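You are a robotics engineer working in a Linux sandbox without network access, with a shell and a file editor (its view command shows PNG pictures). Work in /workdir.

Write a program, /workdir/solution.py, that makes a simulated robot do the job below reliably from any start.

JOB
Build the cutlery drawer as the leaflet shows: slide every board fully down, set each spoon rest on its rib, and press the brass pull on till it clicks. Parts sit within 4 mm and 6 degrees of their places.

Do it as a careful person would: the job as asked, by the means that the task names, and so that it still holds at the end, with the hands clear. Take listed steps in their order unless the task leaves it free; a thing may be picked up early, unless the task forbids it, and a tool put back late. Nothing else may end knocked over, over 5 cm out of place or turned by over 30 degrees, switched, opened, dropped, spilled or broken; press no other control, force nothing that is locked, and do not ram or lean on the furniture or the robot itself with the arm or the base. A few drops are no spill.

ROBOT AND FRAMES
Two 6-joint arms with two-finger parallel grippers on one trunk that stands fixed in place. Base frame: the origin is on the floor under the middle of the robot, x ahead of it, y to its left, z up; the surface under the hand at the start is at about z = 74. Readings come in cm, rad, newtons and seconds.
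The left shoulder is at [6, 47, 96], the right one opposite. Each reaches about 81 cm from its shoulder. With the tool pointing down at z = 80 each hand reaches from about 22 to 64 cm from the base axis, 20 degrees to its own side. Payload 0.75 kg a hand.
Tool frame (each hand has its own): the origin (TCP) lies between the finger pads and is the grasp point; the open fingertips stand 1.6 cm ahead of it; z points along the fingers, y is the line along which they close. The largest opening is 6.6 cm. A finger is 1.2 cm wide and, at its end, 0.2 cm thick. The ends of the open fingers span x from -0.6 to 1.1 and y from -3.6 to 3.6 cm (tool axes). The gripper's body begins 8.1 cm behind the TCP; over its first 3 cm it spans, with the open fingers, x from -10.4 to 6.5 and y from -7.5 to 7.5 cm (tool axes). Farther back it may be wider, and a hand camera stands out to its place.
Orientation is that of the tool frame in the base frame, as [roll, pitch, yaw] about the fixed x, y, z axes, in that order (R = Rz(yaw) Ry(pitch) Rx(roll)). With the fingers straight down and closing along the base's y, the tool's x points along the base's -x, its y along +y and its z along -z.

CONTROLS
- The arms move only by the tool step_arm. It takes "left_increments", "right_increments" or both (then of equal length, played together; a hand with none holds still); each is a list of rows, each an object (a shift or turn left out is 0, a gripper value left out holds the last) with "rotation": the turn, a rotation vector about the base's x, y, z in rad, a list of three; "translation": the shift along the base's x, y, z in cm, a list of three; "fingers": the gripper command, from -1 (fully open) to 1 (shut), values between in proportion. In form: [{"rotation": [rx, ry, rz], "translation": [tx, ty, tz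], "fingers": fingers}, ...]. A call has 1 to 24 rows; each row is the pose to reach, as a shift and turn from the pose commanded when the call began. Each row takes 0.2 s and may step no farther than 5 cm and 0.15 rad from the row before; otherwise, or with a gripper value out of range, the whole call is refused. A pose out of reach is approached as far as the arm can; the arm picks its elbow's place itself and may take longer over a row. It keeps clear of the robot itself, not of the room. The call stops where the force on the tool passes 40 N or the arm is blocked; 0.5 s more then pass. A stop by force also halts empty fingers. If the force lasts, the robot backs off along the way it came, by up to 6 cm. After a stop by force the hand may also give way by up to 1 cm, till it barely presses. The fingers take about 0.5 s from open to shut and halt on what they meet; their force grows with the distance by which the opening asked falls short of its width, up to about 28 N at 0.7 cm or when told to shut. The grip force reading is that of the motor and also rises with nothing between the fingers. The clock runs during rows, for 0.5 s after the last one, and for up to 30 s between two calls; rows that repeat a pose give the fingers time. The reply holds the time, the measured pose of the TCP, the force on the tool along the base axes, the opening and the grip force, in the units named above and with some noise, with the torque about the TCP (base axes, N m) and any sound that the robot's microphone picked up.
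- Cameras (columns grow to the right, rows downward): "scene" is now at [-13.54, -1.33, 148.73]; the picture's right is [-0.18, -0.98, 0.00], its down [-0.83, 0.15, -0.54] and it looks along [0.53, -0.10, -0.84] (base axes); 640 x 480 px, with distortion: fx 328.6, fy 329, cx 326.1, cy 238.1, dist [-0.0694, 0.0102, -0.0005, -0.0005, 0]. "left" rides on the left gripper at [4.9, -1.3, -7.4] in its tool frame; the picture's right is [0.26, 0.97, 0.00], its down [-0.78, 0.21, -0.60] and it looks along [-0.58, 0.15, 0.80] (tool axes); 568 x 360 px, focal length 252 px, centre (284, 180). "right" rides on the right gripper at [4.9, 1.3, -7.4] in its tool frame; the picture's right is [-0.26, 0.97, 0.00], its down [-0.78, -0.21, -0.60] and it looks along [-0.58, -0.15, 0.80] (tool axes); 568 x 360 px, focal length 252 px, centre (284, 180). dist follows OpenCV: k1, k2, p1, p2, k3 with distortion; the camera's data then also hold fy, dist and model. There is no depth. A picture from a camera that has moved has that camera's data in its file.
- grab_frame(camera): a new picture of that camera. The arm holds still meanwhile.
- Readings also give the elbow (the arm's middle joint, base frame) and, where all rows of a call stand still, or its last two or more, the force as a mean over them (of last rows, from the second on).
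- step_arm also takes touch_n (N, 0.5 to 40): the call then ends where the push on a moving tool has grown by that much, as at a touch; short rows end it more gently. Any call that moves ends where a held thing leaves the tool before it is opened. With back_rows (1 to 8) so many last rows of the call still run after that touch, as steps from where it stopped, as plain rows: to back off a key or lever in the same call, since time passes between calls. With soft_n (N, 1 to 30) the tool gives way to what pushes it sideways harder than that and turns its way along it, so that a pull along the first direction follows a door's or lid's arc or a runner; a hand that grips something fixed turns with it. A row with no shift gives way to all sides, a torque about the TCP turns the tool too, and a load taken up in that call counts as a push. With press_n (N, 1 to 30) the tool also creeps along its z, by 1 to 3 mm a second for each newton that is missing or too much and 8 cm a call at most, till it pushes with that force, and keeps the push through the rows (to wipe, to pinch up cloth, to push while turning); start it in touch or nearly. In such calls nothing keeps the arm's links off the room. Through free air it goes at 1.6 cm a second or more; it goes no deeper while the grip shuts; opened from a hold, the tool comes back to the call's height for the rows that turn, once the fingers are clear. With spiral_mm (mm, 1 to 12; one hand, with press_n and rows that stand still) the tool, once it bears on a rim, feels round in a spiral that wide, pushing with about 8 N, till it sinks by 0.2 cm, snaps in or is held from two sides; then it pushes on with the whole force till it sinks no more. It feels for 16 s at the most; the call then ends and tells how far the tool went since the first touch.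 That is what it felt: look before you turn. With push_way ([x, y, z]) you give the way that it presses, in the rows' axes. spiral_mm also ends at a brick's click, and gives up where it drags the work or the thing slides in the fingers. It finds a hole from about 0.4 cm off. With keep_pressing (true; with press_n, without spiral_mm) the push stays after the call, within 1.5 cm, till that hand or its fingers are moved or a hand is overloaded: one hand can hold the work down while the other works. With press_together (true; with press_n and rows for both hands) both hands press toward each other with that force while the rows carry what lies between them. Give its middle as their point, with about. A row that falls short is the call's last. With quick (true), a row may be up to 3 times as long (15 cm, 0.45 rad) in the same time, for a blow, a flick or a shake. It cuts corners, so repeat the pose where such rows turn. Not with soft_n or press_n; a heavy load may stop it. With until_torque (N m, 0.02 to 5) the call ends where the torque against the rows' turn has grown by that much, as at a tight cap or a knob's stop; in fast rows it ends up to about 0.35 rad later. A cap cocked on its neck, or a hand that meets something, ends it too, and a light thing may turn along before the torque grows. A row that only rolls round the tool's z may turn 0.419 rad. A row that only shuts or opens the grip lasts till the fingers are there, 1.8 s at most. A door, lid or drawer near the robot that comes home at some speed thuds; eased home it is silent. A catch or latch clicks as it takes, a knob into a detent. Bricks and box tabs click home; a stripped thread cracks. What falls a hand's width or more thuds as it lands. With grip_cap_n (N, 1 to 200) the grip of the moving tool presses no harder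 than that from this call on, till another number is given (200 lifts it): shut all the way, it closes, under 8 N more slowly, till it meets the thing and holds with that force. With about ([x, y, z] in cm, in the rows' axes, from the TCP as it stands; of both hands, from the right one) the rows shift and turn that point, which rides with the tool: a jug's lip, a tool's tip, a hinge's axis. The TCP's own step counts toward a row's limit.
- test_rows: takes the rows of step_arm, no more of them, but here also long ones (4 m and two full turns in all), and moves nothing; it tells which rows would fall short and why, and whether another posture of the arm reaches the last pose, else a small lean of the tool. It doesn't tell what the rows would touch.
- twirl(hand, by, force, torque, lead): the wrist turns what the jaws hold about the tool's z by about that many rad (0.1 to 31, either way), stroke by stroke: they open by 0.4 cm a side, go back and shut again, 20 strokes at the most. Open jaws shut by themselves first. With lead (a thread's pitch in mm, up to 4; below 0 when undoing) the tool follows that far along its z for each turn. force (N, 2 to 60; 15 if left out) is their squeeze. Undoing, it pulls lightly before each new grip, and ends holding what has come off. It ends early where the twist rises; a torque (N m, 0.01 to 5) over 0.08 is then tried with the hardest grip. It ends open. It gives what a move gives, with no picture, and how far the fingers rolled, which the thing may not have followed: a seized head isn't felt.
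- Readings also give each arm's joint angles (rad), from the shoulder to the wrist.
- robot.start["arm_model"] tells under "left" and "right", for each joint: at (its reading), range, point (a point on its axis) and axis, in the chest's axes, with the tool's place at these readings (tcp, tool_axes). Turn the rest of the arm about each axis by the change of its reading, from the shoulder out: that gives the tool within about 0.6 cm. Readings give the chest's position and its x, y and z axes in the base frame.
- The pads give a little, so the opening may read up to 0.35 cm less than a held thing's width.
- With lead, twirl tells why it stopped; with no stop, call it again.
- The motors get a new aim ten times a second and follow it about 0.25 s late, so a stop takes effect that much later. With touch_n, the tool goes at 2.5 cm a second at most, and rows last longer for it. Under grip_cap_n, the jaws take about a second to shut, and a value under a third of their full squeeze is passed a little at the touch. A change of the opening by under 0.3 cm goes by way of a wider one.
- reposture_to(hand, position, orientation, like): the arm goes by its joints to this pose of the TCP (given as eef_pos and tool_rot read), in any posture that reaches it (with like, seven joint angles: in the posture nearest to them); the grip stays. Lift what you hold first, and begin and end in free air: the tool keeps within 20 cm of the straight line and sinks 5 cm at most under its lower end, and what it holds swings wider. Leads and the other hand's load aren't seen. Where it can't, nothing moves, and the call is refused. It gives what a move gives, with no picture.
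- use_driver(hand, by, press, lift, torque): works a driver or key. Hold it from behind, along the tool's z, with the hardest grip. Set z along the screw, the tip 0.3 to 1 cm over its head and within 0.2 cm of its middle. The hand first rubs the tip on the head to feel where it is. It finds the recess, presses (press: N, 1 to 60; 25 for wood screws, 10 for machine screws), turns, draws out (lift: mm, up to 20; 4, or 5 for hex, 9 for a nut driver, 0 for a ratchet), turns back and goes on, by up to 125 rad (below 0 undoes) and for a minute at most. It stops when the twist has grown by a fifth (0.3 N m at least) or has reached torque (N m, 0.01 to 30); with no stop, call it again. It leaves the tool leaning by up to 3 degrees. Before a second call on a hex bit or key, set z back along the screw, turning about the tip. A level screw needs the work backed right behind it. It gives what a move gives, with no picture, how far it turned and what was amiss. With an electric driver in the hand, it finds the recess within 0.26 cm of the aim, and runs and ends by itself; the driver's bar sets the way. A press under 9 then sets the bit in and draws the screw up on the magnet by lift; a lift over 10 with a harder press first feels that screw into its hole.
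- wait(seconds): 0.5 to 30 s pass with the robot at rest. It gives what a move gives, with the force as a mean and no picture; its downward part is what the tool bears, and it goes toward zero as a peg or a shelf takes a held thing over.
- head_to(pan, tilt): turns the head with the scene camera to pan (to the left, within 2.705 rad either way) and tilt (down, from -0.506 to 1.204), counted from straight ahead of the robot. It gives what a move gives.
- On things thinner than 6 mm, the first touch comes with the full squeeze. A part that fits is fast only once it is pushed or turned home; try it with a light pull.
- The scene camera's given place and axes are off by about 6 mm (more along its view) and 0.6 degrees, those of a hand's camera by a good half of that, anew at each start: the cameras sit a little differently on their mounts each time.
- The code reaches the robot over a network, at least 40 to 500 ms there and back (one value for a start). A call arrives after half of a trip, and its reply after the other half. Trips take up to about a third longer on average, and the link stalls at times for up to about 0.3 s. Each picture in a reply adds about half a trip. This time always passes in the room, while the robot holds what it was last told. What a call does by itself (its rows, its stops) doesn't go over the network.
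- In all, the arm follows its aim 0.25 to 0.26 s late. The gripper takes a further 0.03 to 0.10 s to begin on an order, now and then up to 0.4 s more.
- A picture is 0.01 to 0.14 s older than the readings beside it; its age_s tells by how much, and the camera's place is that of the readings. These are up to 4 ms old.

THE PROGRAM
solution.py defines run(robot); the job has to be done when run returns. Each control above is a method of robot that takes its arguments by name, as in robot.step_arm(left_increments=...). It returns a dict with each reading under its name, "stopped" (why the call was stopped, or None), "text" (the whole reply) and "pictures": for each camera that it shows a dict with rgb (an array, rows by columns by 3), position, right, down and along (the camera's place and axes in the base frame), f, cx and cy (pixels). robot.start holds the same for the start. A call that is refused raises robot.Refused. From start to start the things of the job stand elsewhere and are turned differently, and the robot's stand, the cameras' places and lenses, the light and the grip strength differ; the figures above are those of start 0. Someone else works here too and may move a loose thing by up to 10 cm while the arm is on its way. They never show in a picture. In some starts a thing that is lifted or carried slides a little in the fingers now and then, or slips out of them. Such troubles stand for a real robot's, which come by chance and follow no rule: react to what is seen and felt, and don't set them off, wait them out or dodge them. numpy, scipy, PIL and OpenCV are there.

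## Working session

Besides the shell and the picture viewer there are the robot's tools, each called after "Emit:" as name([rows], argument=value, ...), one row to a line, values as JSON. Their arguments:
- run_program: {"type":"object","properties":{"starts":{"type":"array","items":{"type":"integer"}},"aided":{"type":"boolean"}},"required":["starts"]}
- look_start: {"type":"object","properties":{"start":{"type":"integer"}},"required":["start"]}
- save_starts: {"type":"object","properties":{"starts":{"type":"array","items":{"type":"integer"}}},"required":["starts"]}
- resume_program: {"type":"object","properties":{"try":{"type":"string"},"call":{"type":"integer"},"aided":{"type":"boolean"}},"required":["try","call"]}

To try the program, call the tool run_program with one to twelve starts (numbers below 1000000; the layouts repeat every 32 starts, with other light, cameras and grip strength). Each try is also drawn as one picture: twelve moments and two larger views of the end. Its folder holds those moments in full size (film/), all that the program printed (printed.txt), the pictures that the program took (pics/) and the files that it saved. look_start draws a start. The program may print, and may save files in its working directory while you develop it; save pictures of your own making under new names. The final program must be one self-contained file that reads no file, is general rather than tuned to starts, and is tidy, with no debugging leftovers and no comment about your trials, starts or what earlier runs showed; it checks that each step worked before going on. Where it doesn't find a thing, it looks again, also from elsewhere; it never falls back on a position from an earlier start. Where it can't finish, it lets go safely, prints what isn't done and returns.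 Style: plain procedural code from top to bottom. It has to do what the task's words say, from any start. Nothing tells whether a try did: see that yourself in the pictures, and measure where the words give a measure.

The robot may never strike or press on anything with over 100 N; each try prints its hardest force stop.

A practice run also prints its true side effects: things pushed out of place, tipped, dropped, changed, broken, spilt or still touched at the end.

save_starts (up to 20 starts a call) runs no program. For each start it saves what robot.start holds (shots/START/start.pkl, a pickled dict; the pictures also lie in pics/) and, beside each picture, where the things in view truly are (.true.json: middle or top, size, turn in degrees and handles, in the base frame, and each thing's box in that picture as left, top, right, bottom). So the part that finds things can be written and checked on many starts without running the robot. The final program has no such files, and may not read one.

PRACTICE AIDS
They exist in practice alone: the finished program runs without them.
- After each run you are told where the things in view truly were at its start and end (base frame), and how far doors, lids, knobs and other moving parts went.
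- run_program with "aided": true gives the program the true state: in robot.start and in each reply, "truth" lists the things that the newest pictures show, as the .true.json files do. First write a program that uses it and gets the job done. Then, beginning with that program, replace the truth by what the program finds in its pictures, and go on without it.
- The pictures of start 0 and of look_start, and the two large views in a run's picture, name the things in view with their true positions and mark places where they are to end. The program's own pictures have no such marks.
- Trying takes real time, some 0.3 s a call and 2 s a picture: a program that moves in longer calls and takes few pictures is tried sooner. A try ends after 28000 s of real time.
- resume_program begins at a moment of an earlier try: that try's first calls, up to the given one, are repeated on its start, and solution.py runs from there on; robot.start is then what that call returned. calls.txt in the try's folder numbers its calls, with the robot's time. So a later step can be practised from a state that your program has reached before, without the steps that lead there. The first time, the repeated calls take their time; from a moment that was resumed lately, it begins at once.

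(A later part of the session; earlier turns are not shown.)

```bash
cd /workdir && cat src/g_plan.py
```

```text
# ------------------------------------------------------------------ what goes where, and by which grip

SEATS = {                      # in the shell's frame, in the order of the leaflet
    'end board': [flat(END_X[0], 0, QUARTER, FLOOR_Z), flat(END_X[1], 0, -QUARTER, FLOOR_Z)],
    'long divider': [flat(LONG_X, y, 0, FLOOR_Z) for y in LONG_Y],
    'cross divider': [flat(x, 0, QUARTER, FLOOR_Z) for x in CROSS_X],
    'spoon rest': [flat(RIB_X, y, QUARTER, FLOOR_Z) for y in RIB_Y],
    'front': [flat(18.22, 0, QUARTER, 0.12)],
    'pull': [flat(18.22, 0, QUARTER, 6.82)]}
BOARDS = ('end board', 'long divider', 'cross divider')
EITHER_WAY = ('cross divider', 'spoon rest')
ENTRY = {'end board': 6.1, 'long divider': 6.1, 'cross divider': 6.1, 'spoon rest': 4.8, 'front': 3.3, 'pull': 1.4}
GRIP_SPOTS = {                 # x of the spots, their y and heights, the width there, and the opening that comes to it
    'shell': ((-12.5, -7, -2, 1, 6.7, 12.4), 11.2, (6.0,), 1.22, 3.8),
    'end board': ((-2.7, -1.7, 1.7, 2.7), 0, (4.2, 5.0), 0.9, 2.5),
    'long divider': ((-6, -3, 0, 2, 7), 0, (3.4, 4.2), 0.6, 2.3),
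    'cross divider': ((-2.73, 2.73), 0, (3.6, 4.3), 0.6, 2.3),
    'spoon rest': ((0,), 0, (2.2, 2.6), 2.4, 4.4),
    'front': ((-3, 0, 3), 0, (7.2, 7.9), 1.5, 3.3),
    'pull': ((0,), -1, (2.2,), 4.0, 5.8)}
SQUARE = np.eye(4)             # the skew of fingers that come squarely to a grip
HANDING = 3.0                  # what it is worth not to have to hand a board over
HAND_BULK = np.array([(-8.6, 0, -12.6, 3), (5.6, 0, -8.8, 2.4), (0, -5.8, -9.8, 2.1), (0, 5.8, -9.8, 2.1)])
FRONT_BULK = np.array([(x, -0.2, 1, 1) for x in np.linspace(-12.6, 12.6, 18)])


def grips(kind, spots=None, leans=range(-36, 37, 9)):
    """Tool poses in the thing's frame, and what speaks against each."""
    spots, (_, y, heights, _, _) = spots or GRIP_SPOTS[kind][0], GRIP_SPOTS[kind]
    choices = list(itertools.product(spots, (y, -y) if kind == 'shell' else (y,), heights, (1, -1), leans))
    poses = [pose(rot_y(np.radians(lean)) @ np.diag([-side, side, -1]), (x, y, z + 1.6 * np.cos(np.radians(lean)) - 1.6))
             for x, y, z, side, lean in choices]
    droop = 0.25 if kind == 'front' else 0.08
    return np.array(poses), np.array([(lean / 27) ** 2 + droop * abs(x) + 2 * (z - heights[0]) for x, _, z, _, lean in choices])


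def jaws(kind, grip, skew=SQUARE):
    """The width that a grip takes, and the opening that comes to it."""
    if abs(grip[1, 1]) > 0.5:
        return GRIP_SPOTS[kind][3], min(GRIP_SPOTS[kind][4] + 2 * abs(skew[1, 3]), 6.6)
    return (1.94, 3.6) if kind == 'front' else (np.ptp(SHAPES[kind].outline @ grip[:3, 1]), 6.6)


def approach(tools):
    """From where the hand comes to one or many poses: from above, but in the plane of its pads."""
    way = UP - tools[..., :3, 1] * tools[..., 2:3, 1]
    return way / (np.linalg.norm(way, axis=-1, keepdims=True) + 1e-9)


def backed(tools, distance):
    tools = tools.copy()
    tools[..., :3, 3] += distance * approach(tools)
    return tools


def ease_at(hand, tools, lift):
    """How well the hand reaches these poses and those above them, clear of the leaflet and of the robot itself."""
    ease = np.minimum(joints_for(hand, tools)[1], joints_for(hand, shift(z=lift) @ tools)[1] + 0.3)
    ease = np.minimum(ease, tools[..., 0, 3] - 22)
    tall, bulk = [(shape, T) for shape, T in obstacles() if shape.high[2] > 15], moved(tools[ease > 0], HAND_BULK)
    from_base = (np.linalg.norm(bulk[..., :2] - shoulder(hand)[:2], axis=-1) - bulk[..., 3]).min(-1) - 8.3
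    ease[ease > 0] = np.minimum(ease[ease > 0], 2 * (np.minimum(room(bulk, tall, 0), from_base) - 0.7))
    return ease


def grip_quality(hand, tools, opening, things):
    """How well the hand can come down to each of these poses among the things; below 0 it can't, or has failed there twice."""
    quality, spheres = ease_at(hand, tools, 3.5), hand_spheres(hand, opening)
    failures = sum(np.linalg.norm((tools - T) * [4, 4, 4, 1], axis=(-2, -1)) < 2 for T in W.failed[hand])
    quality = np.minimum(quality, np.array([99, 0.1, -1])[np.minimum(failures, 2)])
    for distance in (0, 1.5, 3, 5):
        good = quality > 0
        quality[good] = np.minimum(quality[good], 10 * (room(moved(backed(tools[good], distance), spheres), things) - 0.15))
    return quality


def pick_quality(hand, part, shells=None):
    """How well each grip picks the part up: with the shell where it stands, or at each of these poses."""
    tools, opening = place(part) @ grips(part.kind)[0], GRIP_SPOTS[part.kind][4]
    if shells is None:
        return grip_quality(hand, tools, opening, obstacles(but=[part]))[None]
    quality = np.tile(grip_quality(hand, tools, opening, obstacles(but=[part] + in_shell())), (len(shells), 1))
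    near = np.flatnonzero(np.linalg.norm(shells[:, :3, 3] - place(part)[:3, 3], axis=1) < 32)
    spheres, back = hand_spheres(hand, opening), np.linalg.inv(shells[near])
    spheres = np.vstack([spheres[:1], spheres[(spheres[:, 3] > 0.9) & (spheres[:, 2] > -6)]])
    for k in np.flatnonzero(quality[0] > 0):
        placed = moved(back @ tools[k], spheres)
        gap = box_distance(placed[..., :3], np.array([-17.4, -12.4, 0]), np.array([18.5, 12.4, 7.5])) - placed[..., 3]
        quality[near, k] = np.minimum(quality[near, k], 3 * (gap.min(1) - 0.7))
    return quality


def passing_grips(hand, part):
    """The grips by which a hand can pick a board up for the other one: at its top or, where it lies flat, across it."""
    half, thick, high = part.shape.high
    spots = [x for x in (-12, -8.2, -2.7, 2.7, 8.2, 12) if abs(x) < half - 2]
    pinches = np.array([grip for grip in grips(part.kind, spots, range(-56, 57, 8))[0] if grip[0, 3] * grip[0, 2] < -2])
    spans = np.array([pose(rot_x(-up * QUARTER) @ np.diag([-side, side, -1]), (x, up * (1.6 - thick), high / 2))
                      for x in spots for up in (1, -1) for side in (1, -1)])
    found = []
    for poses, spare in ((pinches, 0), (spans, 0.4)):
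        tools = shift(z=spare) @ place(part) @ poses
        found += list(poses[grip_quality(hand, tools, jaws(part.kind, poses[0])[1], obstacles(but=[part])) > 0.5])
    return found


def ways_to_seat(job, shells=None, handing=False):
    """Each hand, part, seat and turn, with how good each grip is for it (below 0: no good) at each pose of the shell."""
    (kind, seats, parts), stands = job, place(W.shell)[None] if shells is None else shells
    poses, costs = grips(kind)
    built = [(thing.shape, place_in(thing, W.shell)) for thing in in_shell() if thing not in parts]
    space = np.full(len(stands), 4.0)
    if kind == 'front':
        space = 3 * (room(moved(stands @ SEATS[kind][0], FRONT_BULK), obstacles(but=parts + in_shell()), 0) - 1)
    for hand in HANDS if parts else ():
        picks = [pick_quality(hand, part, shells) for part in parts]
        handed = [handing and kind in BOARDS and len(passing_grips(OTHER[hand], part)) > 0 for part in parts]
        spheres = hand_spheres(hand, GRIP_SPOTS[kind][3] + 0.8)
        for seat, turn in itertools.product(seats, (0, np.pi) if kind in EITHER_WAY else (0,)):
            goal = SEATS[kind][seat] @ pose(rot_z(turn))
            k = np.flatnonzero(((np.max(picks, (0, 1)) > 0) | any(handed)) & (room(moved(goal @ poses, spheres), built, 0) > 0.25))
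            ease = np.minimum(ease_at(hand, stands[:, None] @ (goal @ poses[k]), ENTRY[kind] + 1), space[:, None])
            for part, pick_ease, can_be_handed in zip(parts, picks, handed) if len(k) else ():
                direct = pick_ease[:, k] > 0
                values = 2 + 2 * np.sqrt(ease.clip(0, 4)) - costs[k]
                values += np.where(direct, 0.7 * np.sqrt(pick_ease[:, k].clip(0, 2)), 1 - HANDING)
                values = np.where((ease > 0) & (direct | can_be_handed), values.clip(0.1), -1)
                yield SimpleNamespace(part=part, seat=seat, goal=goal, hand=hand, grips=poses[k], values=values, direct=direct)


def open_jobs():
    """For each step of the leaflet that isn't done: the kind of part, its free seats, and the parts that may go in next."""
    jobs = []
    for kind, seats in SEATS.items():
        parts = [thing for thing in W.things if thing.kind == kind]
        free = [seat for seat in range(len(seats)) if seat not in [part.seat for part in parts]]
        loose = [part for part in parts if part.seat is None]
        if free:
            jobs.append((kind, free, [part for part in loose if part.parent is W.shell] or loose))
    return jobs


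def best_way():
    """The best way to go on with the shell where it stands, or None."""
    ways = [way for way in ways_to_seat(open_jobs()[0], handing=True) if way.values.max() > 0]
    for way in ways:
        values = way.values[0] + W.random.normal(size=len(way.grips)) * 0.3 * min(W.setbacks, 3)
        k = np.argmax(np.where(way.values[0] > 0, values, -9))
        way.grip, way.value, way.handed, way.skew = way.grips[k], values[k], not way.direct[0, k], SQUARE
    return max(ways, key=lambda way: way.value, default=None)


def meeting(part, taker, taking):
    """A grip for the other hand, and a pose in the air at which it can hold a board out to the hand that takes it so."""
    giver, opening, options = OTHER[taker], GRIP_SPOTS[part.kind][4], []
    spots = W.random.uniform((26, -18, TABLE_Z + 11, -np.pi, -0.9), (46, 18, TABLE_Z + 26, np.pi, 0.9), (2000, 5))
    poses = np.array([pose(rot_z(yaw) @ rot_x(roll), (x, y, z)) for x, y, z, yaw, roll in spots])
    ease = grip_quality(taker, poses @ taking, opening, obstacles(but=[part]))
    poses, ease = poses[ease > 1], ease[ease > 1]
    for grip in passing_grips(giver, part):
        spheres = moved(grip[None], hand_spheres(giver, jaws(part.kind, grip)[1]))
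        gap, tools = apart(spheres, moved(taking, hand_spheres(taker, opening)))[0], poses @ grip
        least = np.where(tools[:, 2, 2] < -0.4, np.minimum(ease_at(giver, tools, 3.5), ease), -1)
        values = np.minimum(least, 5) + 2 * min(gap, 2) - 0.25 * abs(grip[0, 3]) - grip[2, 3] + 2 * poses[:, 2, 2]
        options += [(values[k], grip, poses[k]) for k in np.argsort(-values)[:4] if least[k] > 1 and gap > 0]
    for _, grip, T in sorted(options, key=lambda option: -option[0])[:40]:
        going, coming = [arm_spheres(hand, [joints_for(hand, backed(tool, distance))[0] for distance in (0, 2.5, 5, 8)])
                         for hand, tool in ((giver, T @ grip), (taker, T @ taking))]
        if min(apart(coming, going[0]).min(), apart(going[:3], coming[0]).min()) > 0:
            return SimpleNamespace(part=part, hand=giver, grip=grip, skew=SQUARE, target=T)
    return None


# ------------------------------------------------------------------ setting a part aside

def loose_grips(part):
    """Sets of grips to move a part by. A small one may be taken by its sides or by its ends, from all round."""
    if part.kind not in ('spoon rest', 'pull'):
        return [grips(part.kind)[0]]
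    pinch = (0, 0, 1.3) if part.kind == 'spoon rest' else (0, -1, 1.2)
    choices = list(itertools.product((0, np.pi), np.radians(range(0, 360, 9)), (0.3, 0.7)))
    return [np.array([pose(rot_z(closing + side) @ rot_y(lean), pinch) @ shift(z=depth - 1.6) for side, lean, depth in choices])
            for closing in (0, QUARTER)]


def on_table(points):
    return (points[:, 0] > W.table_edge + 4) & (points[:, 1] > -62)


def place_aside(part, choices, righting=True):
    """The best of the choices (hand, grip, skew, quality), with a free place to set the part down, more upright if it isn't."""
    if not choices:
        return None
    others, stances = obstacles(but=[part]), np.array(resting(part.kind, part.fallen))
    uprightness, least_upright = stances[:, 2, 2].round(), min(round(place(part)[2, 2]) + 1, 1) if righting else -1
    stances = stances[(np.abs(stances[:, 2, 2] - uprightness) < 0.01) & (uprightness >= least_upright)]
    spots = W.random.uniform((W.table_edge + 4, -57, TABLE_Z), (58, 45, TABLE_Z), (3000, 3))
    targets = np.array([shift(*spot) @ stances[W.random.integers(len(stances))] for spot in spots])
    clear = room(moved(targets, np.pad(part.shape.outline[::3], ((0, 0), (0, 1)))), others, 0)
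    targets, clear, options = targets[clear > 2], clear[clear > 2], []
    handy = np.max([ease_at('right', targets @ grip, 3.5) for grip in grips(part.kind)[0][[4, 13]]], 0)
    liking = np.minimum(clear, 6) + np.clip(handy, -4, 4) + np.minimum(np.abs(targets[:, 1, 3]), 45) / 6 + 10 * targets[:, 2, 2]
    for k in W.random.permutation(len(choices))[:80]:
        hand, grip, skew, quality = choices[k]
        opening, ease = jaws(part.kind, grip)[1], ease_at(hand, targets @ grip, 3.5)
        chosen = np.argsort(-liking + 99 * (ease < 0.5))[:100]
        least = np.minimum(grip_quality(hand, targets[chosen] @ grip, opening, others), quality)
        values = liking[chosen] + 5 * np.sqrt(np.clip(least, 0, 4)) - 3 * (place(part) @ grip)[2, 2] - opening
        options += [SimpleNamespace(part=part, hand=hand, grip=grip, skew=skew, target=targets[chosen[n]],
                                    value=values[n] + 20 * np.trace(skew)) for n in np.flatnonzero(least > 0)]
    return max(options, key=lambda option: option.value, default=None)


def skewed_grips(part, turns):
    """Hand, grip, skew and quality of the grips that come to a part tilted and rolled by these turns (degrees)."""
    others, choices = obstacles(but=[part]), []
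    for (tilt, roll), hand, poses in itertools.product(turns, HANDS, loose_grips(part)):
        skew = shift(z=0.8) @ nudge(spread(0, (tilt, 0, roll))) @ shift(z=-0.8)
        width, opening = jaws(part.kind, poses[0], skew)
        quality = grip_quality(hand, place(part) @ poses @ skew, opening, others)
        choices += [(hand, poses[k], skew, quality[k]) for k in np.flatnonzero(quality > 0) if width < 4 or not roll]
    return choices


def shovel_grips(part, depth):
    """The same for grips in which one finger goes this deep under the top edge of a lying front, if need be along the table."""
    others, choices = obstacles(but=[part]), []
    for hand, x, side, tilt in itertools.product(HANDS, GRIP_SPOTS['front'][0], (1, -1), np.radians((16, 24, 32, 38))):
        grip, under = pose(np.diag([-side, side, -1]), (x, 0, 9.98 - depth)), -side * np.sign(place(part)[2, 1])
        skew = pose(rot_x(-under * tilt), (0, 0.76 * under, 1.62 - depth)) @ shift(0, -3.4 * under, depth - 1.62)
        quality = grip_quality(hand, (shift(z=0.55) @ place(part) @ grip @ skew)[None], 6.6, others)[0]
        choices += [(hand, grip, skew, quality)] * int(quality > 0)
    return choices


def way_to_roll(part):
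    """How to raise a front that lies on its face: held by one of its channels, it is rolled onto its lower edge."""
    start, others, options = place(part), obstacles(but=[part]), []
    moves = W.random.normal(size=(300, 3)) * W.random.uniform(0, 1, (300, 1)) * [8, 8, 1.2]
    targets = [flat(start[0, 3] + x, start[1, 3] + y, yaw_of(start) + turn) for x, y, turn in moves]
    paths = np.array([[between(start, T, share) for share in np.linspace(0, 1, 7)] for T in targets])
    gaps = room(moved(paths, np.pad(part.shape.outline[::2], ((0, 0), (0, 1)))), others, 0)
    good = (gaps.min(1) > min(gaps[0, 0] - 0.2, 0.5)) & (gaps[:, -1] > 1) & on_table(paths[:, -1, :3, 3])
    paths, costs = paths[good], np.linalg.norm(moves * [0.1, 0.1, 1.5], axis=1)[good]
    for hand, x, lean, side in itertools.product(HANDS, (-11.2, 11.2), np.radians((20, 28, 38)), (QUARTER, -QUARTER)):
        grip = pose(rot_x(QUARTER + lean) @ rot_z(side), (x, 0.55 + 0.4 * np.sin(lean), 3.8)) @ shift(z=-1.62)
        quality = grip_quality(hand, paths @ grip, 3.6, others).min(1)
        quality[np.abs(np.diff(joints_for(hand, paths @ grip)[0], axis=1)).max((1, 2)) > 0.9] = -1
        options += [SimpleNamespace(part=part, hand=hand, grip=grip, skew=SQUARE, target=paths[k, -1],
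                                    value=np.sqrt(min(quality[k], 3)) - costs[k] - lean) for k in np.flatnonzero(quality > 0)]
    return max(options, key=lambda option: option.value, default=None)


def way_aside(part):
    """How to set a part aside. Where the fingers can't come to it squarely, they come askew and turn it as they shut."""
    lying = place(part)[2, 1] * (part.kind == 'front')
    tries = [(skewed_grips, [(0, 0)]), (skewed_grips, itertools.product((-24, -14, 0, 14, 24), (-20, 0, 20)))]
    tries += [(shovel_grips, depth) for depth in (2.2, 1.1) if abs(lying) > 0.7]
    way = next(filter(None, (place_aside(part, choose(part, how)) for choose, how in tries)), None)
    return way_to_roll(part) if way is None and lying > 0.7 else way


# ------------------------------------------------------------------ where the shell should stand

CELL_TURN = np.radians(5)
FOOT_RADIUS = 19               # how far from its middle the shell rubs on the table
STAYING = 3.0                  # what it is worth not to have to slide the shell


def shell_routes(things):
    """The poses to which the shell can be slid, how long the way is, and for each the pose before it on the way."""
    origin, free = np.array([0.0, -60.0]), np.ones((200, 240), np.uint8)
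    free[:37] = 0
    others = np.vstack([carry(T, shape.outline) for shape, T in things])
    others = others[others[:, 2] < TABLE_Z + 9]
    free[tuple(np.clip(np.round((others[:, :2] - origin) * 2).astype(int), 0, (199, 239)).T)] = 0
    distance = cv2.distanceTransform(free, cv2.DIST_L2, 5) / 2
    start = place(W.shell)
    rim = np.vstack([carry(place_in(thing, W.shell), thing.shape.outline) for thing in in_shell()])[:, :2]
    corners = cv2.boxPoints(cv2.minAreaRect(rim.astype(np.float32)))
    rim = np.vstack([np.linspace(corners[k - 1], corners[k], 24, endpoint=False) for k in range(4)])
    xs = start[0, 3] + np.arange(np.floor(28 - start[0, 3]), np.ceil(66 - start[0, 3]))
    ys = start[1, 3] + np.arange(np.floor(-28 - start[1, 3]), np.ceil(22 - start[1, 3]))
    X, Y, A = np.meshgrid(xs, ys, yaw_of(start) + CELL_TURN * np.arange(72), indexing='ij')
    gap = np.full(X.shape, 9.0)
    for u, v in rim:
        i = np.round((X + u * np.cos(A[0, 0]) - v * np.sin(A[0, 0]) - origin[0]) * 2).astype(int)
        j = np.round((Y + u * np.sin(A[0, 0]) + v * np.cos(A[0, 0]) - origin[1]) * 2).astype(int)
        gap = np.minimum(gap, distance[i.clip(0, 199), j.clip(0, 239)])
    first = np.abs(xs - start[0, 3]).argmin(), np.abs(ys - start[1, 3]).argmin(), 0
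    near = (np.hypot(X - X[first], Y - Y[first]) < 2.5) & (np.abs(wrap(A - A[first])) < 0.1)
    usable = near | ((gap > 0.7) & (X > min(W.table_edge + 7, X[first])))
    number = np.where(usable, np.cumsum(usable).reshape(usable.shape) - 1, -1)
    padded = np.pad(np.pad(number, ((1, 1), (1, 1), (0, 0)), constant_values=-1), ((0, 0), (0, 0), (1, 1)), 'wrap')
    sources, targets, lengths = [], [], []
    for i, j, k in itertools.product(range(3), repeat=3):
        beside = padded[i:i + len(xs), j:j + len(ys), k:k + 72][usable]
        length = np.linalg.norm([i - 1, j - 1, 1.5 * (k - 1)]) * (1 + 3 / (gap[usable] + 0.2) ** 2)
        sources.append(np.flatnonzero(beside >= 0))
        targets.append(beside[beside >= 0])
        lengths.append(length[beside >= 0])
    graph = sparse.csr_matrix((np.concatenate(lengths), (np.concatenate(sources), np.concatenate(targets))))
    length, before = dijkstra(graph, indices=number[first], return_predecessors=True)
    poses = np.array([flat(*cell) for cell in zip(X[usable], Y[usable], A[usable])])
    return poses, np.where((gap[usable] > 1) | (length == 0), length, np.inf), before


def better_shell_path(ignoring=()):
    """The way to the pose in which the most of the next parts can go in (None if none can), and how good that is."""
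    poses, length, before = shell_routes(obstacles(but=in_shell() + list(ignoring))[:-2])
    cells = np.r_[length.argmin(), W.random.permutation(np.flatnonzero(np.isfinite(length)))[:2500]]
    score, going = np.r_[STAYING, -0.03 * length[cells[1:]]], np.arange(len(cells))
    for number, job in enumerate(open_jobs()):
        (kind, seats, parts), shells = job, poses[cells[going]]
        values = -np.ones((len(seats) + len(parts), len(going)))
        for way in ways_to_seat(job, shells, handing=number == 0):
            value = np.where((shells @ way.goal)[:, 0, 3] > W.table_edge, way.values.max(1), -1)
            rows = [seats.index(way.seat), len(seats) + parts.index(way.part)]
            values[rows] = np.maximum(values[rows], value)
        score[going] += np.maximum(values, 0).sum(0) / (2 + 0.6 * number)
        if number == 0:
            score += np.where(values.max(0) < 0, -np.inf, values.max(0).clip(0, 6.3))
        going = going[(values[:len(seats)].min(0) > 0) & np.isfinite(score[going])]
        if not len(going):
            break
    path = [cells[score.argmax()]]
    while before[path[-1]] >= 0:
        path.append(before[path[-1]])
    return poses[path[::-1]] if np.isfinite(score.max()) else None, score.max()


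def hold_on_shell(path):
    """The hand and grip that take the shell farthest along the path with the least twist, and how far that is."""
    (poses, costs), options = grips('shell'), []
    built = [(thing.shape, place_in(thing, W.shell)) for thing in in_shell()[1:]]
    ahead = np.array([offset(T, path[min(k + 3, len(path) - 1)]) for k, T in enumerate(path)])[:, None]
    lever = poses[:, 0, 3] * ahead[..., 1] - poses[:, 1, 3] * ahead[..., 0]
    torque = (FOOT_RADIUS ** 2 * ahead[..., 5] - lever) / (np.linalg.norm(ahead * [1, 1, 0, 0, 0, FOOT_RADIUS], axis=-1) + 1e-6)
    tools, twisted = path[:, None] @ poses, path[:, None] @ poses
    twisted[..., :3, :3] = np.array([[rot_z(x) for x in row] for row in 0.5 * np.tanh(torque / 12)]) @ tools[..., :3, :3]
    for hand in HANDS:
        spheres = hand_spheres(hand, GRIP_SPOTS['shell'][4])
        good = (joints_for(hand, twisted)[1] > 1.2) & (room(moved(poses, spheres), built, 0) > 0.3)
        good &= np.abs(np.diff(joints_for(hand, np.r_[tools[:1], twisted])[0], axis=0)).max(-1) < 1
        good[0] &= ease_at(hand, tools[0], 3.5) > 0.3
        for k in range(0, len(path), 3):
            good[k, good[k]] = room(moved(twisted[k, good[k]], spheres), obstacles(but=in_shell())) > 0.5
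        good = good.cumprod(0)
        score = (good * np.clip(1.7 - np.abs(torque) / 15, 0.1, 1)).sum(0) - costs
        options += [(score[k], hand, poses[k], good[:, k].sum() - 1) for k in np.flatnonzero(good.sum(0) > 1)]
    return max(options, key=lambda option: option[0])[1:] if options else None


# ------------------------------------------------------------------ where to look from

def viewpoints(hand, spots, distances, most=120):
    """Postures, clear of everything, from which the hand's camera faces one of the spots."""
    count, lens = 15 * most, W.lens[hand]
    heading, drop = W.random.uniform(-np.pi, np.pi, count), W.random.uniform(0.35, 1.45, count)
    sight = np.c_[np.cos(heading) * np.cos(drop), np.sin(heading) * np.cos(drop), -np.sin(drop)]
    eyes = spots[W.random.integers(len(spots), size=count)] - sight * W.random.uniform(*distances, (count, 1))
    raise_aim = rot_x(np.arctan(-0.5 * lens.K[1, 2] / lens.K[1, 1]))
    cameras = np.array([pose(rot_z(a) @ rot_y(QUARTER + b) @ rot_z(roll) @ raise_aim, eye)
                        for a, b, roll, eye in zip(heading, drop, W.random.uniform(-np.pi, np.pi, count), eyes)])
    return usable(hand, cameras @ inv(place_in(W.camera[hand], W.arm[hand])), most)


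def usable(hand, tools, most):
    joints, ease = joints_for(hand, tools)
    joints = joints[(ease > 1) & (np.abs(joints[:, 3]) < 1.7)][:most]
    return joints[arm_room(hand, joints) > 3] if len(joints) else joints


def edges_in_view(hand, q, wanted):
    now, W.q[hand] = W.q[hand], q - W.arm[hand].T
    view = SimpleNamespace(name=hand, K=W.lens[hand].K, size=W.lens[hand].size, T=place(W.camera[hand]))
    scene = bodies()
    W.q[hand] = now
    return view, scene, edge_samples(view, scene, wanted, 9.0)


def expected_doubt(hand, q, part, prior):
    """How unsure the part's ends would still be, relative to the shell, after a picture from this posture."""
    view, scene, S = edges_in_view(hand, q, [part] + in_shell())
    G = sample_twists(view, S) @ adjoint(place(part))
    J = np.c_[G * (S.body == [body[0] for body in scene].index(part))[:, None], G]
    information = J.T @ (J * sample_weights(view, S, np.where(np.abs(S.sign) > 0.25, 1.5, 0.15))[:, None])
    information[:6, :6] += np.linalg.inv(prior)
    information[6:, 6:] += np.diag(spread(0.5, 1) ** -2)
    half = part.shape.high[0]
    return np.sqrt(np.diag(np.linalg.inv(information))[:6] @ np.array([1.3, 1.3, 1, 2, half, 1.3 * half]) ** 2)


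def watch(hand, part, anew=False):
    """Takes the hand to where its camera best shows how the part lies in the shell."""
    if W.opening[hand] < 6:
        set_fingers(hand, 6.6)
    now, J = true_joints(hand), twist_in(part, W.shell)
    prior = 2 * J @ W.cov @ J.T + np.diag(spread(0.1, (0.3, 1.5, 0.3)) ** 2)
    ends = carry(place(part), [(x * part.shape.high[0], 0, 1) for x in (-0.8, -0.3, 0.3, 0.8)])
    joints, options = viewpoints(hand, ends, (14, 32), 160)[:45], []
    if not anew and arm_room(hand, [now])[0] > 3:
        options.append((0.9 * expected_doubt(hand, now, part, prior), now))
    for _ in range(2):
        for q in joints:
            if not anew or np.linalg.norm(offset(tool_at(hand, now), tool_at(hand, q))[:3]) > 8:
                options.append((expected_doubt(hand, q, part, prior) * (1 + 0.05 * np.abs(q - now).max()), q))
        options.sort(key=lambda option: option[0])
        nearby = [tool_at(hand, q) @ nudge(W.random.normal(size=6) * spread(2.5, 9)) for _, q in options[:4] * 12]
        joints = usable(hand, np.array(nearby), 48)[:20] if nearby else []
    return any(route(hand, q) is not None and travel(hand, q) for _, q in options[:6])
```

```bash
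cd /workdir && cat src/h_skills.py src/j_survey.py
```

```text
# ------------------------------------------------------------------ taking hold

def lift(hand, height, opening=None):
    """Raises the hand straight up as far as the arm allows, and from the shoulder beyond that."""
    top = place(W.arm[hand])[2, 3] + height
    for _ in range(3):
        T = place(W.arm[hand])
        rise = top - T[2, 3]
        if rise < 1.2:
            break
        straight = max([z for z in np.linspace(0, rise, 8) if joints_for(hand, shift(z=z) @ T)[1] > -0.3], default=0)
        path = line(hand, W.arm[hand], shift(z=straight) @ T, 1.0)
        drive(hand, path + [raised(path[-1], z / 50) for z in np.arange(1, rise - straight + 0.5)], opening)


def let_go(hand, opening):
    set_fingers(hand, opening)
    W.held[hand] = None
    fade(W.hand[hand], np.eye(4), 0.5, SLACK)


def back_out(hand, distance):
    """Takes the open fingers off a thing."""
    T = place(W.arm[hand])
    if abs(T[2, 1]) > 0.2:
        glide(hand, W.arm[hand], backed(T, distance))
    else:
        lift(hand, distance)


def grasp(hand, thing, grip, skew=SQUARE):
    """Brings the fingers round the thing, by sight, and shuts them. Tells whether they hold it."""
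    (W.width[hand], opening), expected = jaws(thing.kind, grip, skew), place(thing)
    T = expected @ grip @ skew
    over = ((carry(expected, thing.shape.outline) - T[:3, 3]) @ approach(T)).max() + 2.4
    if not travel(hand, above(hand, shift(z=-over) @ backed(T, over), over + 3), opening):
        W.failed[hand].append(T)
        return False
    if abs(W.opening[hand] - opening) > 0.3:
        set_fingers(hand, opening)
    for distance in (over, 0):
        look(hand)
        seen = any(map(is_seen, in_shell())) or not distance if thing is W.shell else is_seen(thing)
        if not seen or np.linalg.norm(offset(expected, place(thing)) * [1, 1, 1, 8, 8, 8]) > 3:
            thing.sure = seen
            lift(hand, 3)
            return False
        T = backed(place(thing) @ grip @ skew, distance)
        glide(hand, W.hand[hand], T)
        settle(hand, W.hand[hand], T, spread((0.25, 0.15, 0.25), (1.5, 2, 1.2)), 2)
    set_fingers(hand, 0)
    if holds(hand) or skew[1, 1] < 0.99 and W.opening[hand] > W.width[hand]:
        return True
    W.failed[hand].append(T)
    let_go(hand, opening)
    back_out(hand, over + 2)
    thing.sure = False
    return False


def holds(hand):
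    return abs(W.opening[hand] + 0.12 - W.width[hand]) < 0.3


def take_up(way):
    """Lifts the part that the fingers have shut on. Tells whether it has come along."""
    hand, part = way.hand, way.part
    rise = 8.5 - carry(part.T, part.shape.outline)[:, 2].min() if part.parent is W.shell else 5
    part.guess, W.held[hand] = place(part), part
    attach(part, W.hand[hand])
    part.T = way.skew @ part.T
    lift(hand, rise)
    loosen(part, spread((0.12, 0.4, 0.12), (4, 2, 3)), way.grip)
    closing = np.abs(way.grip[:3, 1]) > 0.5
    constrain(part, W.hand[hand], inv(way.grip), spread(np.where(closing, 0.1, 3), np.where(closing, 30, 0.8)))
    look(hand)
    return holds(hand)


def pick(way):
    return grasp(way.hand, way.part, way.grip, way.skew) and take_up(way)


def hand_over(way):
    """The other hand picks the board up and holds it out. Tells whether the hand that is to put it in has it."""
    part, giving = way.part, None
    for k in np.argsort(-way.values[0])[:min(24, (way.values > 0).sum())]:
        if not giving:
            way.grip, giving = way.grips[k], meeting(part, way.hand, way.grips[k])
    if not giving or not pick(giving):
        return False
    giver = giving.hand
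    if not travel(giver, joints_for(giver, giving.target @ inv(part.T))[0]):
        return False
    allow_motion(part, 1.2)
    look(giver)
    if not any(holds(giver) and grasp(way.hand, part, way.grip) for _ in range(3)):
        return False
    attach(part, W.hand[way.hand])
    let_go(giver, jaws(part.kind, giving.grip)[1])
    W.held[way.hand] = part
    back_out(giver, 5)
    park(giver)
    return take_up(way)


def roll_up(way):
    """Takes a lying front by a channel and rolls it upright without lifting it, which that grip would not bear for long."""
    hand, part = way.hand, way.part
    if not grasp(hand, part, way.grip):
        return False
    part.guess, W.held[hand] = place(part), part
    attach(part, W.hand[hand])
    glide(hand, part, shift(z=0.2) @ way.target, 1.8, free=False)
    loosen(part, spread(0.2, (6, 1.5, 2)), way.grip)
    return holds(hand)


def stand(way, opening, heights=(1.2, -0.1)):
    """Stands the held part on the table by way of these heights, and opens the fingers so far."""
    hand, part = way.hand, way.part
    if heights[0] > 1 and not travel(hand, above(hand, way.target @ inv(part.T), 5)) or not holds(hand):
        return False
    for height in heights:
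        allow_motion(part, 0.7)
        look(hand)
        glide(hand, part, shift(z=height) @ way.target, 0.4, free=height > 0)
    attach(part, None)
    let_go(hand, opening)
    put(part, None, shift(*(place(part) - way.target)[:2, 3]) @ way.target, spread((0.4, 0.4, 0.05), (0.5, 0.5, 4)), upright=True)
    return True


def set_down(way, heights=(1.2, -0.1)):
    if not stand(way, jaws(way.part.kind, way.grip)[1], heights):
        return False
    glide(way.hand, W.hand[way.hand], place(W.hand[way.hand]) @ shift(z=-1.5), 0.5)
    lift(way.hand, 5)
    look(way.hand)
    way.part.sure, way.part.fallen = is_seen(way.part), way.target[2, 2] < 0.5 or not is_seen(way.part)
    return True


def regrip(way):
    """Takes a part anew that has shifted in the fingers; meanwhile it stands on the table between them."""
    hand, part = way.hand, way.part
    aside = place_aside(part, [(hand, inv(part.T), SQUARE, 4)])
    if aside and stand(aside, W.width[hand] + 0.6):
        glide(hand, W.hand[hand], place(part) @ way.grip, 0.4)
        set_fingers(hand, 0)
        take_up(way)
    return holds(hand)


def press(hand, point, depth, force, sways=()):
    """Pushes straight down on a point, with these sways of the joints till something clicks, and eases off again.

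    Each joint is commanded on by as much as it gives."""
    q, T, clicks = true_joints(hand), place(W.hand[hand]), W.clicks
    give = -force * joint_twists(hand, q, point)[2] / STIFFNESS
    pressed = joints_to(hand, W.hand[hand], shift(z=-depth) @ T) + give
    drive(hand, np.linspace(q, pressed, 9)[1:], free=False)
    for sway in sways:
        if W.clicks == clicks:
            drive(hand, pressed + sway, free=False)
    eased = true_joints(hand)
    drive(hand, np.linspace(eased + give, eased, 5)[1:], free=False)


def poke(thing, spot, depth, force):
    """Presses down on a spot of a thing with the shut fingertips."""
    choices = list(itertools.product(range(4), range(-36, 37, 12)))
    turns = np.array([pose(rot_z(yaw_of(place(thing)) + k * QUARTER) @ rot_y(np.radians(180 + lean))) @ shift(-0.19, 0, -1.62)
                      for k, lean in choices])
    costs = np.array([(lean / 27) ** 2 + 0.5 * (k % 2 == 0) for k, lean in choices])
    tools = shift(*carry(place(thing), spot)) @ turns
    quality = np.array([grip_quality(hand, shift(z=0.5) @ tools, 0, obstacles(but=[thing])) for hand in HANDS])
    side, k = np.unravel_index(np.where(quality > 0, np.sqrt(np.clip(quality, 0, 4)) - costs, -9).argmax(), quality.shape)
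    hand = HANDS[side]
    if quality[side, k] <= 0 or not travel(hand, above(hand, tools[k], 5)):
        return
    look(hand)
    set_fingers(hand, 0.15)
    for height in (1.5, 0.4):
        T = shift(*carry(place(thing), spot) + height * UP) @ turns[k]
        glide(hand, W.hand[hand], T, 0.6)
        settle(hand, W.hand[hand], T, spread((0.2, 0.2, 0.3), 3), 2)
        look(hand)
    press(hand, carry(place(thing), spot), depth + 0.4, force)
    glide(hand, W.hand[hand], shift(z=1.5) @ T, 0.25)
    lift(hand, 5)
    set_fingers(hand, 6.6)


# ------------------------------------------------------------------ sliding the shell

def drag(hand, path):
    """Leads the gripped shell along the path by sight. Returns the step of the path that it has come to."""
    shell, at, stalled, lead = W.shell, 0, 0, np.zeros(2)
    grip = place_in(W.hand[hand], shell)
    while stalled < 7:
        before, tool = place(shell), place(W.hand[hand])
        T = path[min(at + 2, len(path) - 1)] @ grip
        T[:3, :3] = rot_z(np.clip(wrap(yaw_of(tool @ inv(grip)) - yaw_of(before)), -0.5, 0.5)) @ T[:3, :3]
        T[:2, 3] += lead + np.clip(tool - before @ grip, -1, 1)[:2, 3]
        if joints_for(hand, T)[1] < -0.2 or not glide(hand, W.hand[hand], T, 0.8, free=False):
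            break
        lead = np.clip(0.7 * (T - place(W.hand[hand]))[:2, 3], -2.5, 2.5)
        carried = place(W.hand[hand]) @ inv(tool) @ before
        shell.T = flat(*carried[:2, 3], yaw_of(carried), before[2, 3])
        loosen(shell, spread((0.6, 0.6, 0.02), (0.1, 0.1, 3.5)), upright=True)
        look('scene', in_shell())
        look(hand, in_shell())
        misses = [np.linalg.norm(offset(place(shell), T) * [1, 1, 0, 0, 0, 14]) for T in path[at:at + 4]]
        at, stalled = at + np.argmin(misses), 0 if np.argmin(misses) else stalled + 1
        if at == len(path) - 1 or W.opening[hand] < 0.6:
            break
    glide(hand, W.hand[hand], pose((place(shell) @ grip)[:3, :3], place(W.hand[hand])[:3, 3]), free=False)
    return at


def slide_shell(path):
    """Slides the shell along the path, with a new grip where need be. Tells whether it has come to the end."""
    for _ in range(5):
        hold = hold_on_shell(path)
        if hold is None:
            return False
        hand, grip, last = hold
        park(OTHER[hand])
        if not grasp(hand, W.shell, grip):
            return False
        path = path[drag(hand, path[:last + 1]):]
        let_go(hand, GRIP_SPOTS['shell'][4])
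        lift(hand, 5)
        allow_motion(W.shell, 0.5)
        look(hand, in_shell())
        path[0] = place(W.shell)
        if len(path) < 3:
            return True
    return False


# ------------------------------------------------------------------ getting to know the scene

WHOLE_TABLE = (20, 76, -68, 46)
CERTAIN = 0.11                 # the lead from which it is clear which way round a thing stands
FIRM = (0.03, 0.2)             # play in height and lean of what stands right on the table


def aim_head(pan, tilt):
    W.robot.head_to(pan=pan, tilt=tilt)
    picture = W.robot.grab_frame(camera='scene')['pictures']['scene']
    put(W.camera['scene'], None, camera_pose(picture), SCENE_MOUNT)
    return make_view('scene', picture['rgb'])


def list_things():
    W.shell = new_thing('shell')
    W.missing = [W.shell]
    for kind, slots in RACK_SLOTS.items():
        W.missing.append(new_thing(kind))
        for board, y in slots:
            put(new_thing(board), W.missing[-1], shift(0, y, 0.6), spread((0.3, 0.06, 0.03), (1, 0.1, 0.3)))
    W.missing += [new_thing(kind) for kind in ['leaflet', 'front', 'pull'] + ['spoon rest'] * 4]


def search(thing, view, area=WHOLE_TABLE, least=0.6, hints=()):
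    """Searches a picture for a thing, in the ways in which it may stand or lie."""
    kind = thing.kind
    if kind in RACK_SLOTS:
        return find(thing, view, headings(12, 3), (30, 62, 8, 50) if kind == 'left rack' else (30, 62, -55, -12), FIRM, 0.5)
    if kind == 'leaflet':
        return find(thing, view, [T @ LEAFLET_LEAN for T in headings(36, 3, -90)], (58, 84, -24, 18), (0.3, 2), 0.45)
    play = (1, 6) if thing.fallen else {'shell': FIRM, 'spoon rest': FIRM, 'pull': (0.5, 3)}.get(kind, (0.4, 1))
    found = find(thing, view, resting(kind, thing.fallen), area, play, 0.45 if kind == 'shell' else least, hints)
    thing.sure = found and kind in ('shell', 'spoon rest') and not thing.fallen and thing.share > 0.7 and thing.lead > 0.05
    return found


def peer(hand, point, distances, liking, margin=3):
    """Takes a picture of a point from the clear posture that is liked best."""
    joints = viewpoints(hand, np.array([point]), distances, 200)
    joints = joints[arm_room(hand, joints) > margin] if len(joints) else joints
    for q in sorted(joints, key=liking, reverse=True)[:4]:
        if travel(hand, q, 6.6):
            return take_view(hand)
    return None


def hand_near(point):
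    hand = 'left' if point[1] > 0 else 'right'
    return OTHER[hand] if W.held[hand] else hand


def eye_at(hand, q):
    return (tool_at(hand, q) @ W.camera[hand].T)[:3, 3]


def calibrate_arm(hand):
    """Finds the offsets of an arm's joints from looks at the things, with the forearm rolled this way and that."""
    wanted, done = [thing for thing in movables() if thing.sure or thing is W.shell], 0
    point = place(W.shell)[:3, 3] * [1, 0.5, 1] - [0, 10 * MIRROR[hand], 0]

    def liking(q):
        return np.log(1 + len(edges_in_view(hand, q, wanted)[2].uv)) - abs(q[3] - (0, 1, -1)[done])

    for _ in range(7):
        view = peer(hand, point, (30, 44), liking, 7)
        done += view is not None and fit_afresh(view, wanted, 0.66)
        if done == 3:
            break
    park(hand)
    return done > 0


def inspect(thing):
    """Looks at a thing from close by, till it is clear whether it is there and which way round it stands."""
    hits, misses, thing.lead = 0, 0, min(thing.lead, 0.03)
    for _ in range(6):
        T = place(thing)
        point, axis = carry(T, thing.shape.middle), T[:3, int(thing.shape.radius > 5)]
        hand = hand_near(point)

        def liking(q):
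            sight = point - eye_at(hand, q)
            count = len(edges_in_view(hand, q, [thing])[2].uv)
            return 2.5 * np.log(1 + count) + 4 * min(abs(sight @ axis) / np.linalg.norm(sight), 0.75) + 0.3 * W.random.normal()

        view = peer(hand, point, np.array([13, 22]) + thing.shape.radius, liking)
        if view is not None:
            match(view, [other for other in movables() if other.sure])
            found = search(thing, view, around(point, 7), 0.68, [T])
            hits, misses = hits + found, misses + (not found)
            if found and thing.lead >= CERTAIN and hits > misses + (thing.share < 0.8) or misses > hits + 1:
                break
    thing.sure = hits >= misses
    if not thing.sure:
        lose(thing)
    return thing.sure


def in_sight(eye, points):
    far = np.linalg.norm(points - eye, axis=1)
    return cast(bodies(), eye, (points - eye) / far[:, None])[0] > far


def hunt(thing):
    """Searches for a part with the hands' cameras: near where it is guessed to be, and where the head can't see."""
    points = np.pad(pixel_grid(W.table_edge - 2, -66, 76, 44, 2).reshape(-1, 2), ((0, 0), (0, 1)), constant_values=TABLE_Z + 0.5)
    points = points[room(np.pad(points, ((0, 0), (0, 1)))[:, None], obstacles(), 0) > 0]
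    distances = cdist(points, points, 'chebyshev')
    chance = np.where((distances < 3) @ ~in_sight(place(W.camera['scene'])[:3, 3], points), 1, 0.1)
    if thing.guess is not None:
        away = np.linalg.norm(points - thing.guess[:3, 3], axis=1)
        chance = chance / (1 + (away / 20) ** 2) + 5 * (away < 5)
    for _ in range(10):
        best = np.argmax(np.exp(-(distances / 8) ** 2) @ chance)
        hand, spot = hand_near(points[best]), np.flatnonzero(distances[best] < 11)
        view = peer(hand, points[best], np.array([22, 32]) + thing.shape.radius,
                    lambda q: in_sight(eye_at(hand, q), points[spot]) @ chance[spot])
        chance[spot] *= np.where(in_sight(eye_at(hand, true_joints(hand)), points[spot]), 0.05, 0.5)
        if view is not None:
            match(view, movables())
            if search(thing, view, around(points[best], 12), 0.65) and inspect(thing):
                return True
    thing.guess = None
    return False


def find_again(thing):
    """Searches for a thing that isn't where it was taken to be: first about where it last stood, at last as fallen over."""
    if thing in W.things:
        thing.guess = place(thing)
    lose(thing)
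    for hand in HANDS:
        park(hand)
    view, thing.lead = take_view('scene'), 0.03
    match(view, movables())
    if thing.guess is not None:
        hints = [thing.guess @ shift(x) for x in (-1.5, 0, 1.5)]
        if search(thing, view, around(thing.guess[:3, 3], 15), hints=hints) and inspect(thing):
            return True
    if search(thing, view) and inspect(thing) or (thing.fallen or thing.shape.radius < 5) and hunt(thing):
        return True
    if thing.fallen or thing is W.shell:
        return False
    thing.fallen = True
    return find_again(thing)


def survey():
    """Finds all the things and the errors of both arms. Tells whether the work can begin."""
    for hand in HANDS:
        fit_afresh(make_view(hand, W.robot.start['pictures'][hand]['rgb']), [W.hand[hand]], 0.78)
    for hand in HANDS:
        park(hand)
    list_things()
    for pan, tilt in ((-0.15, 0.9), (0.1, 1.0), (-0.35, 1.0)):
        view = aim_head(pan, tilt)
        W.table_edge = table_edge(view)
        if movables():
            match(view, movables())
        for least in (0.75, 0.6):
            for thing in list(W.missing):
                search(thing, view, least=least if thing.kind == 'spoon rest' else 0.6)
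        if not any(thing.kind in ('shell', *RACK_SLOTS) for thing in W.missing):
            break
    else:
        return False
    if not all([calibrate_arm(hand) for hand in HANDS]):
        return False
    for thing in [thing for thing in W.things if not thing.sure]:
        inspect(thing)
    for thing in [thing for thing in W.missing if thing.kind not in FIXED]:
        find_again(thing)
    return W.shell in W.things
```

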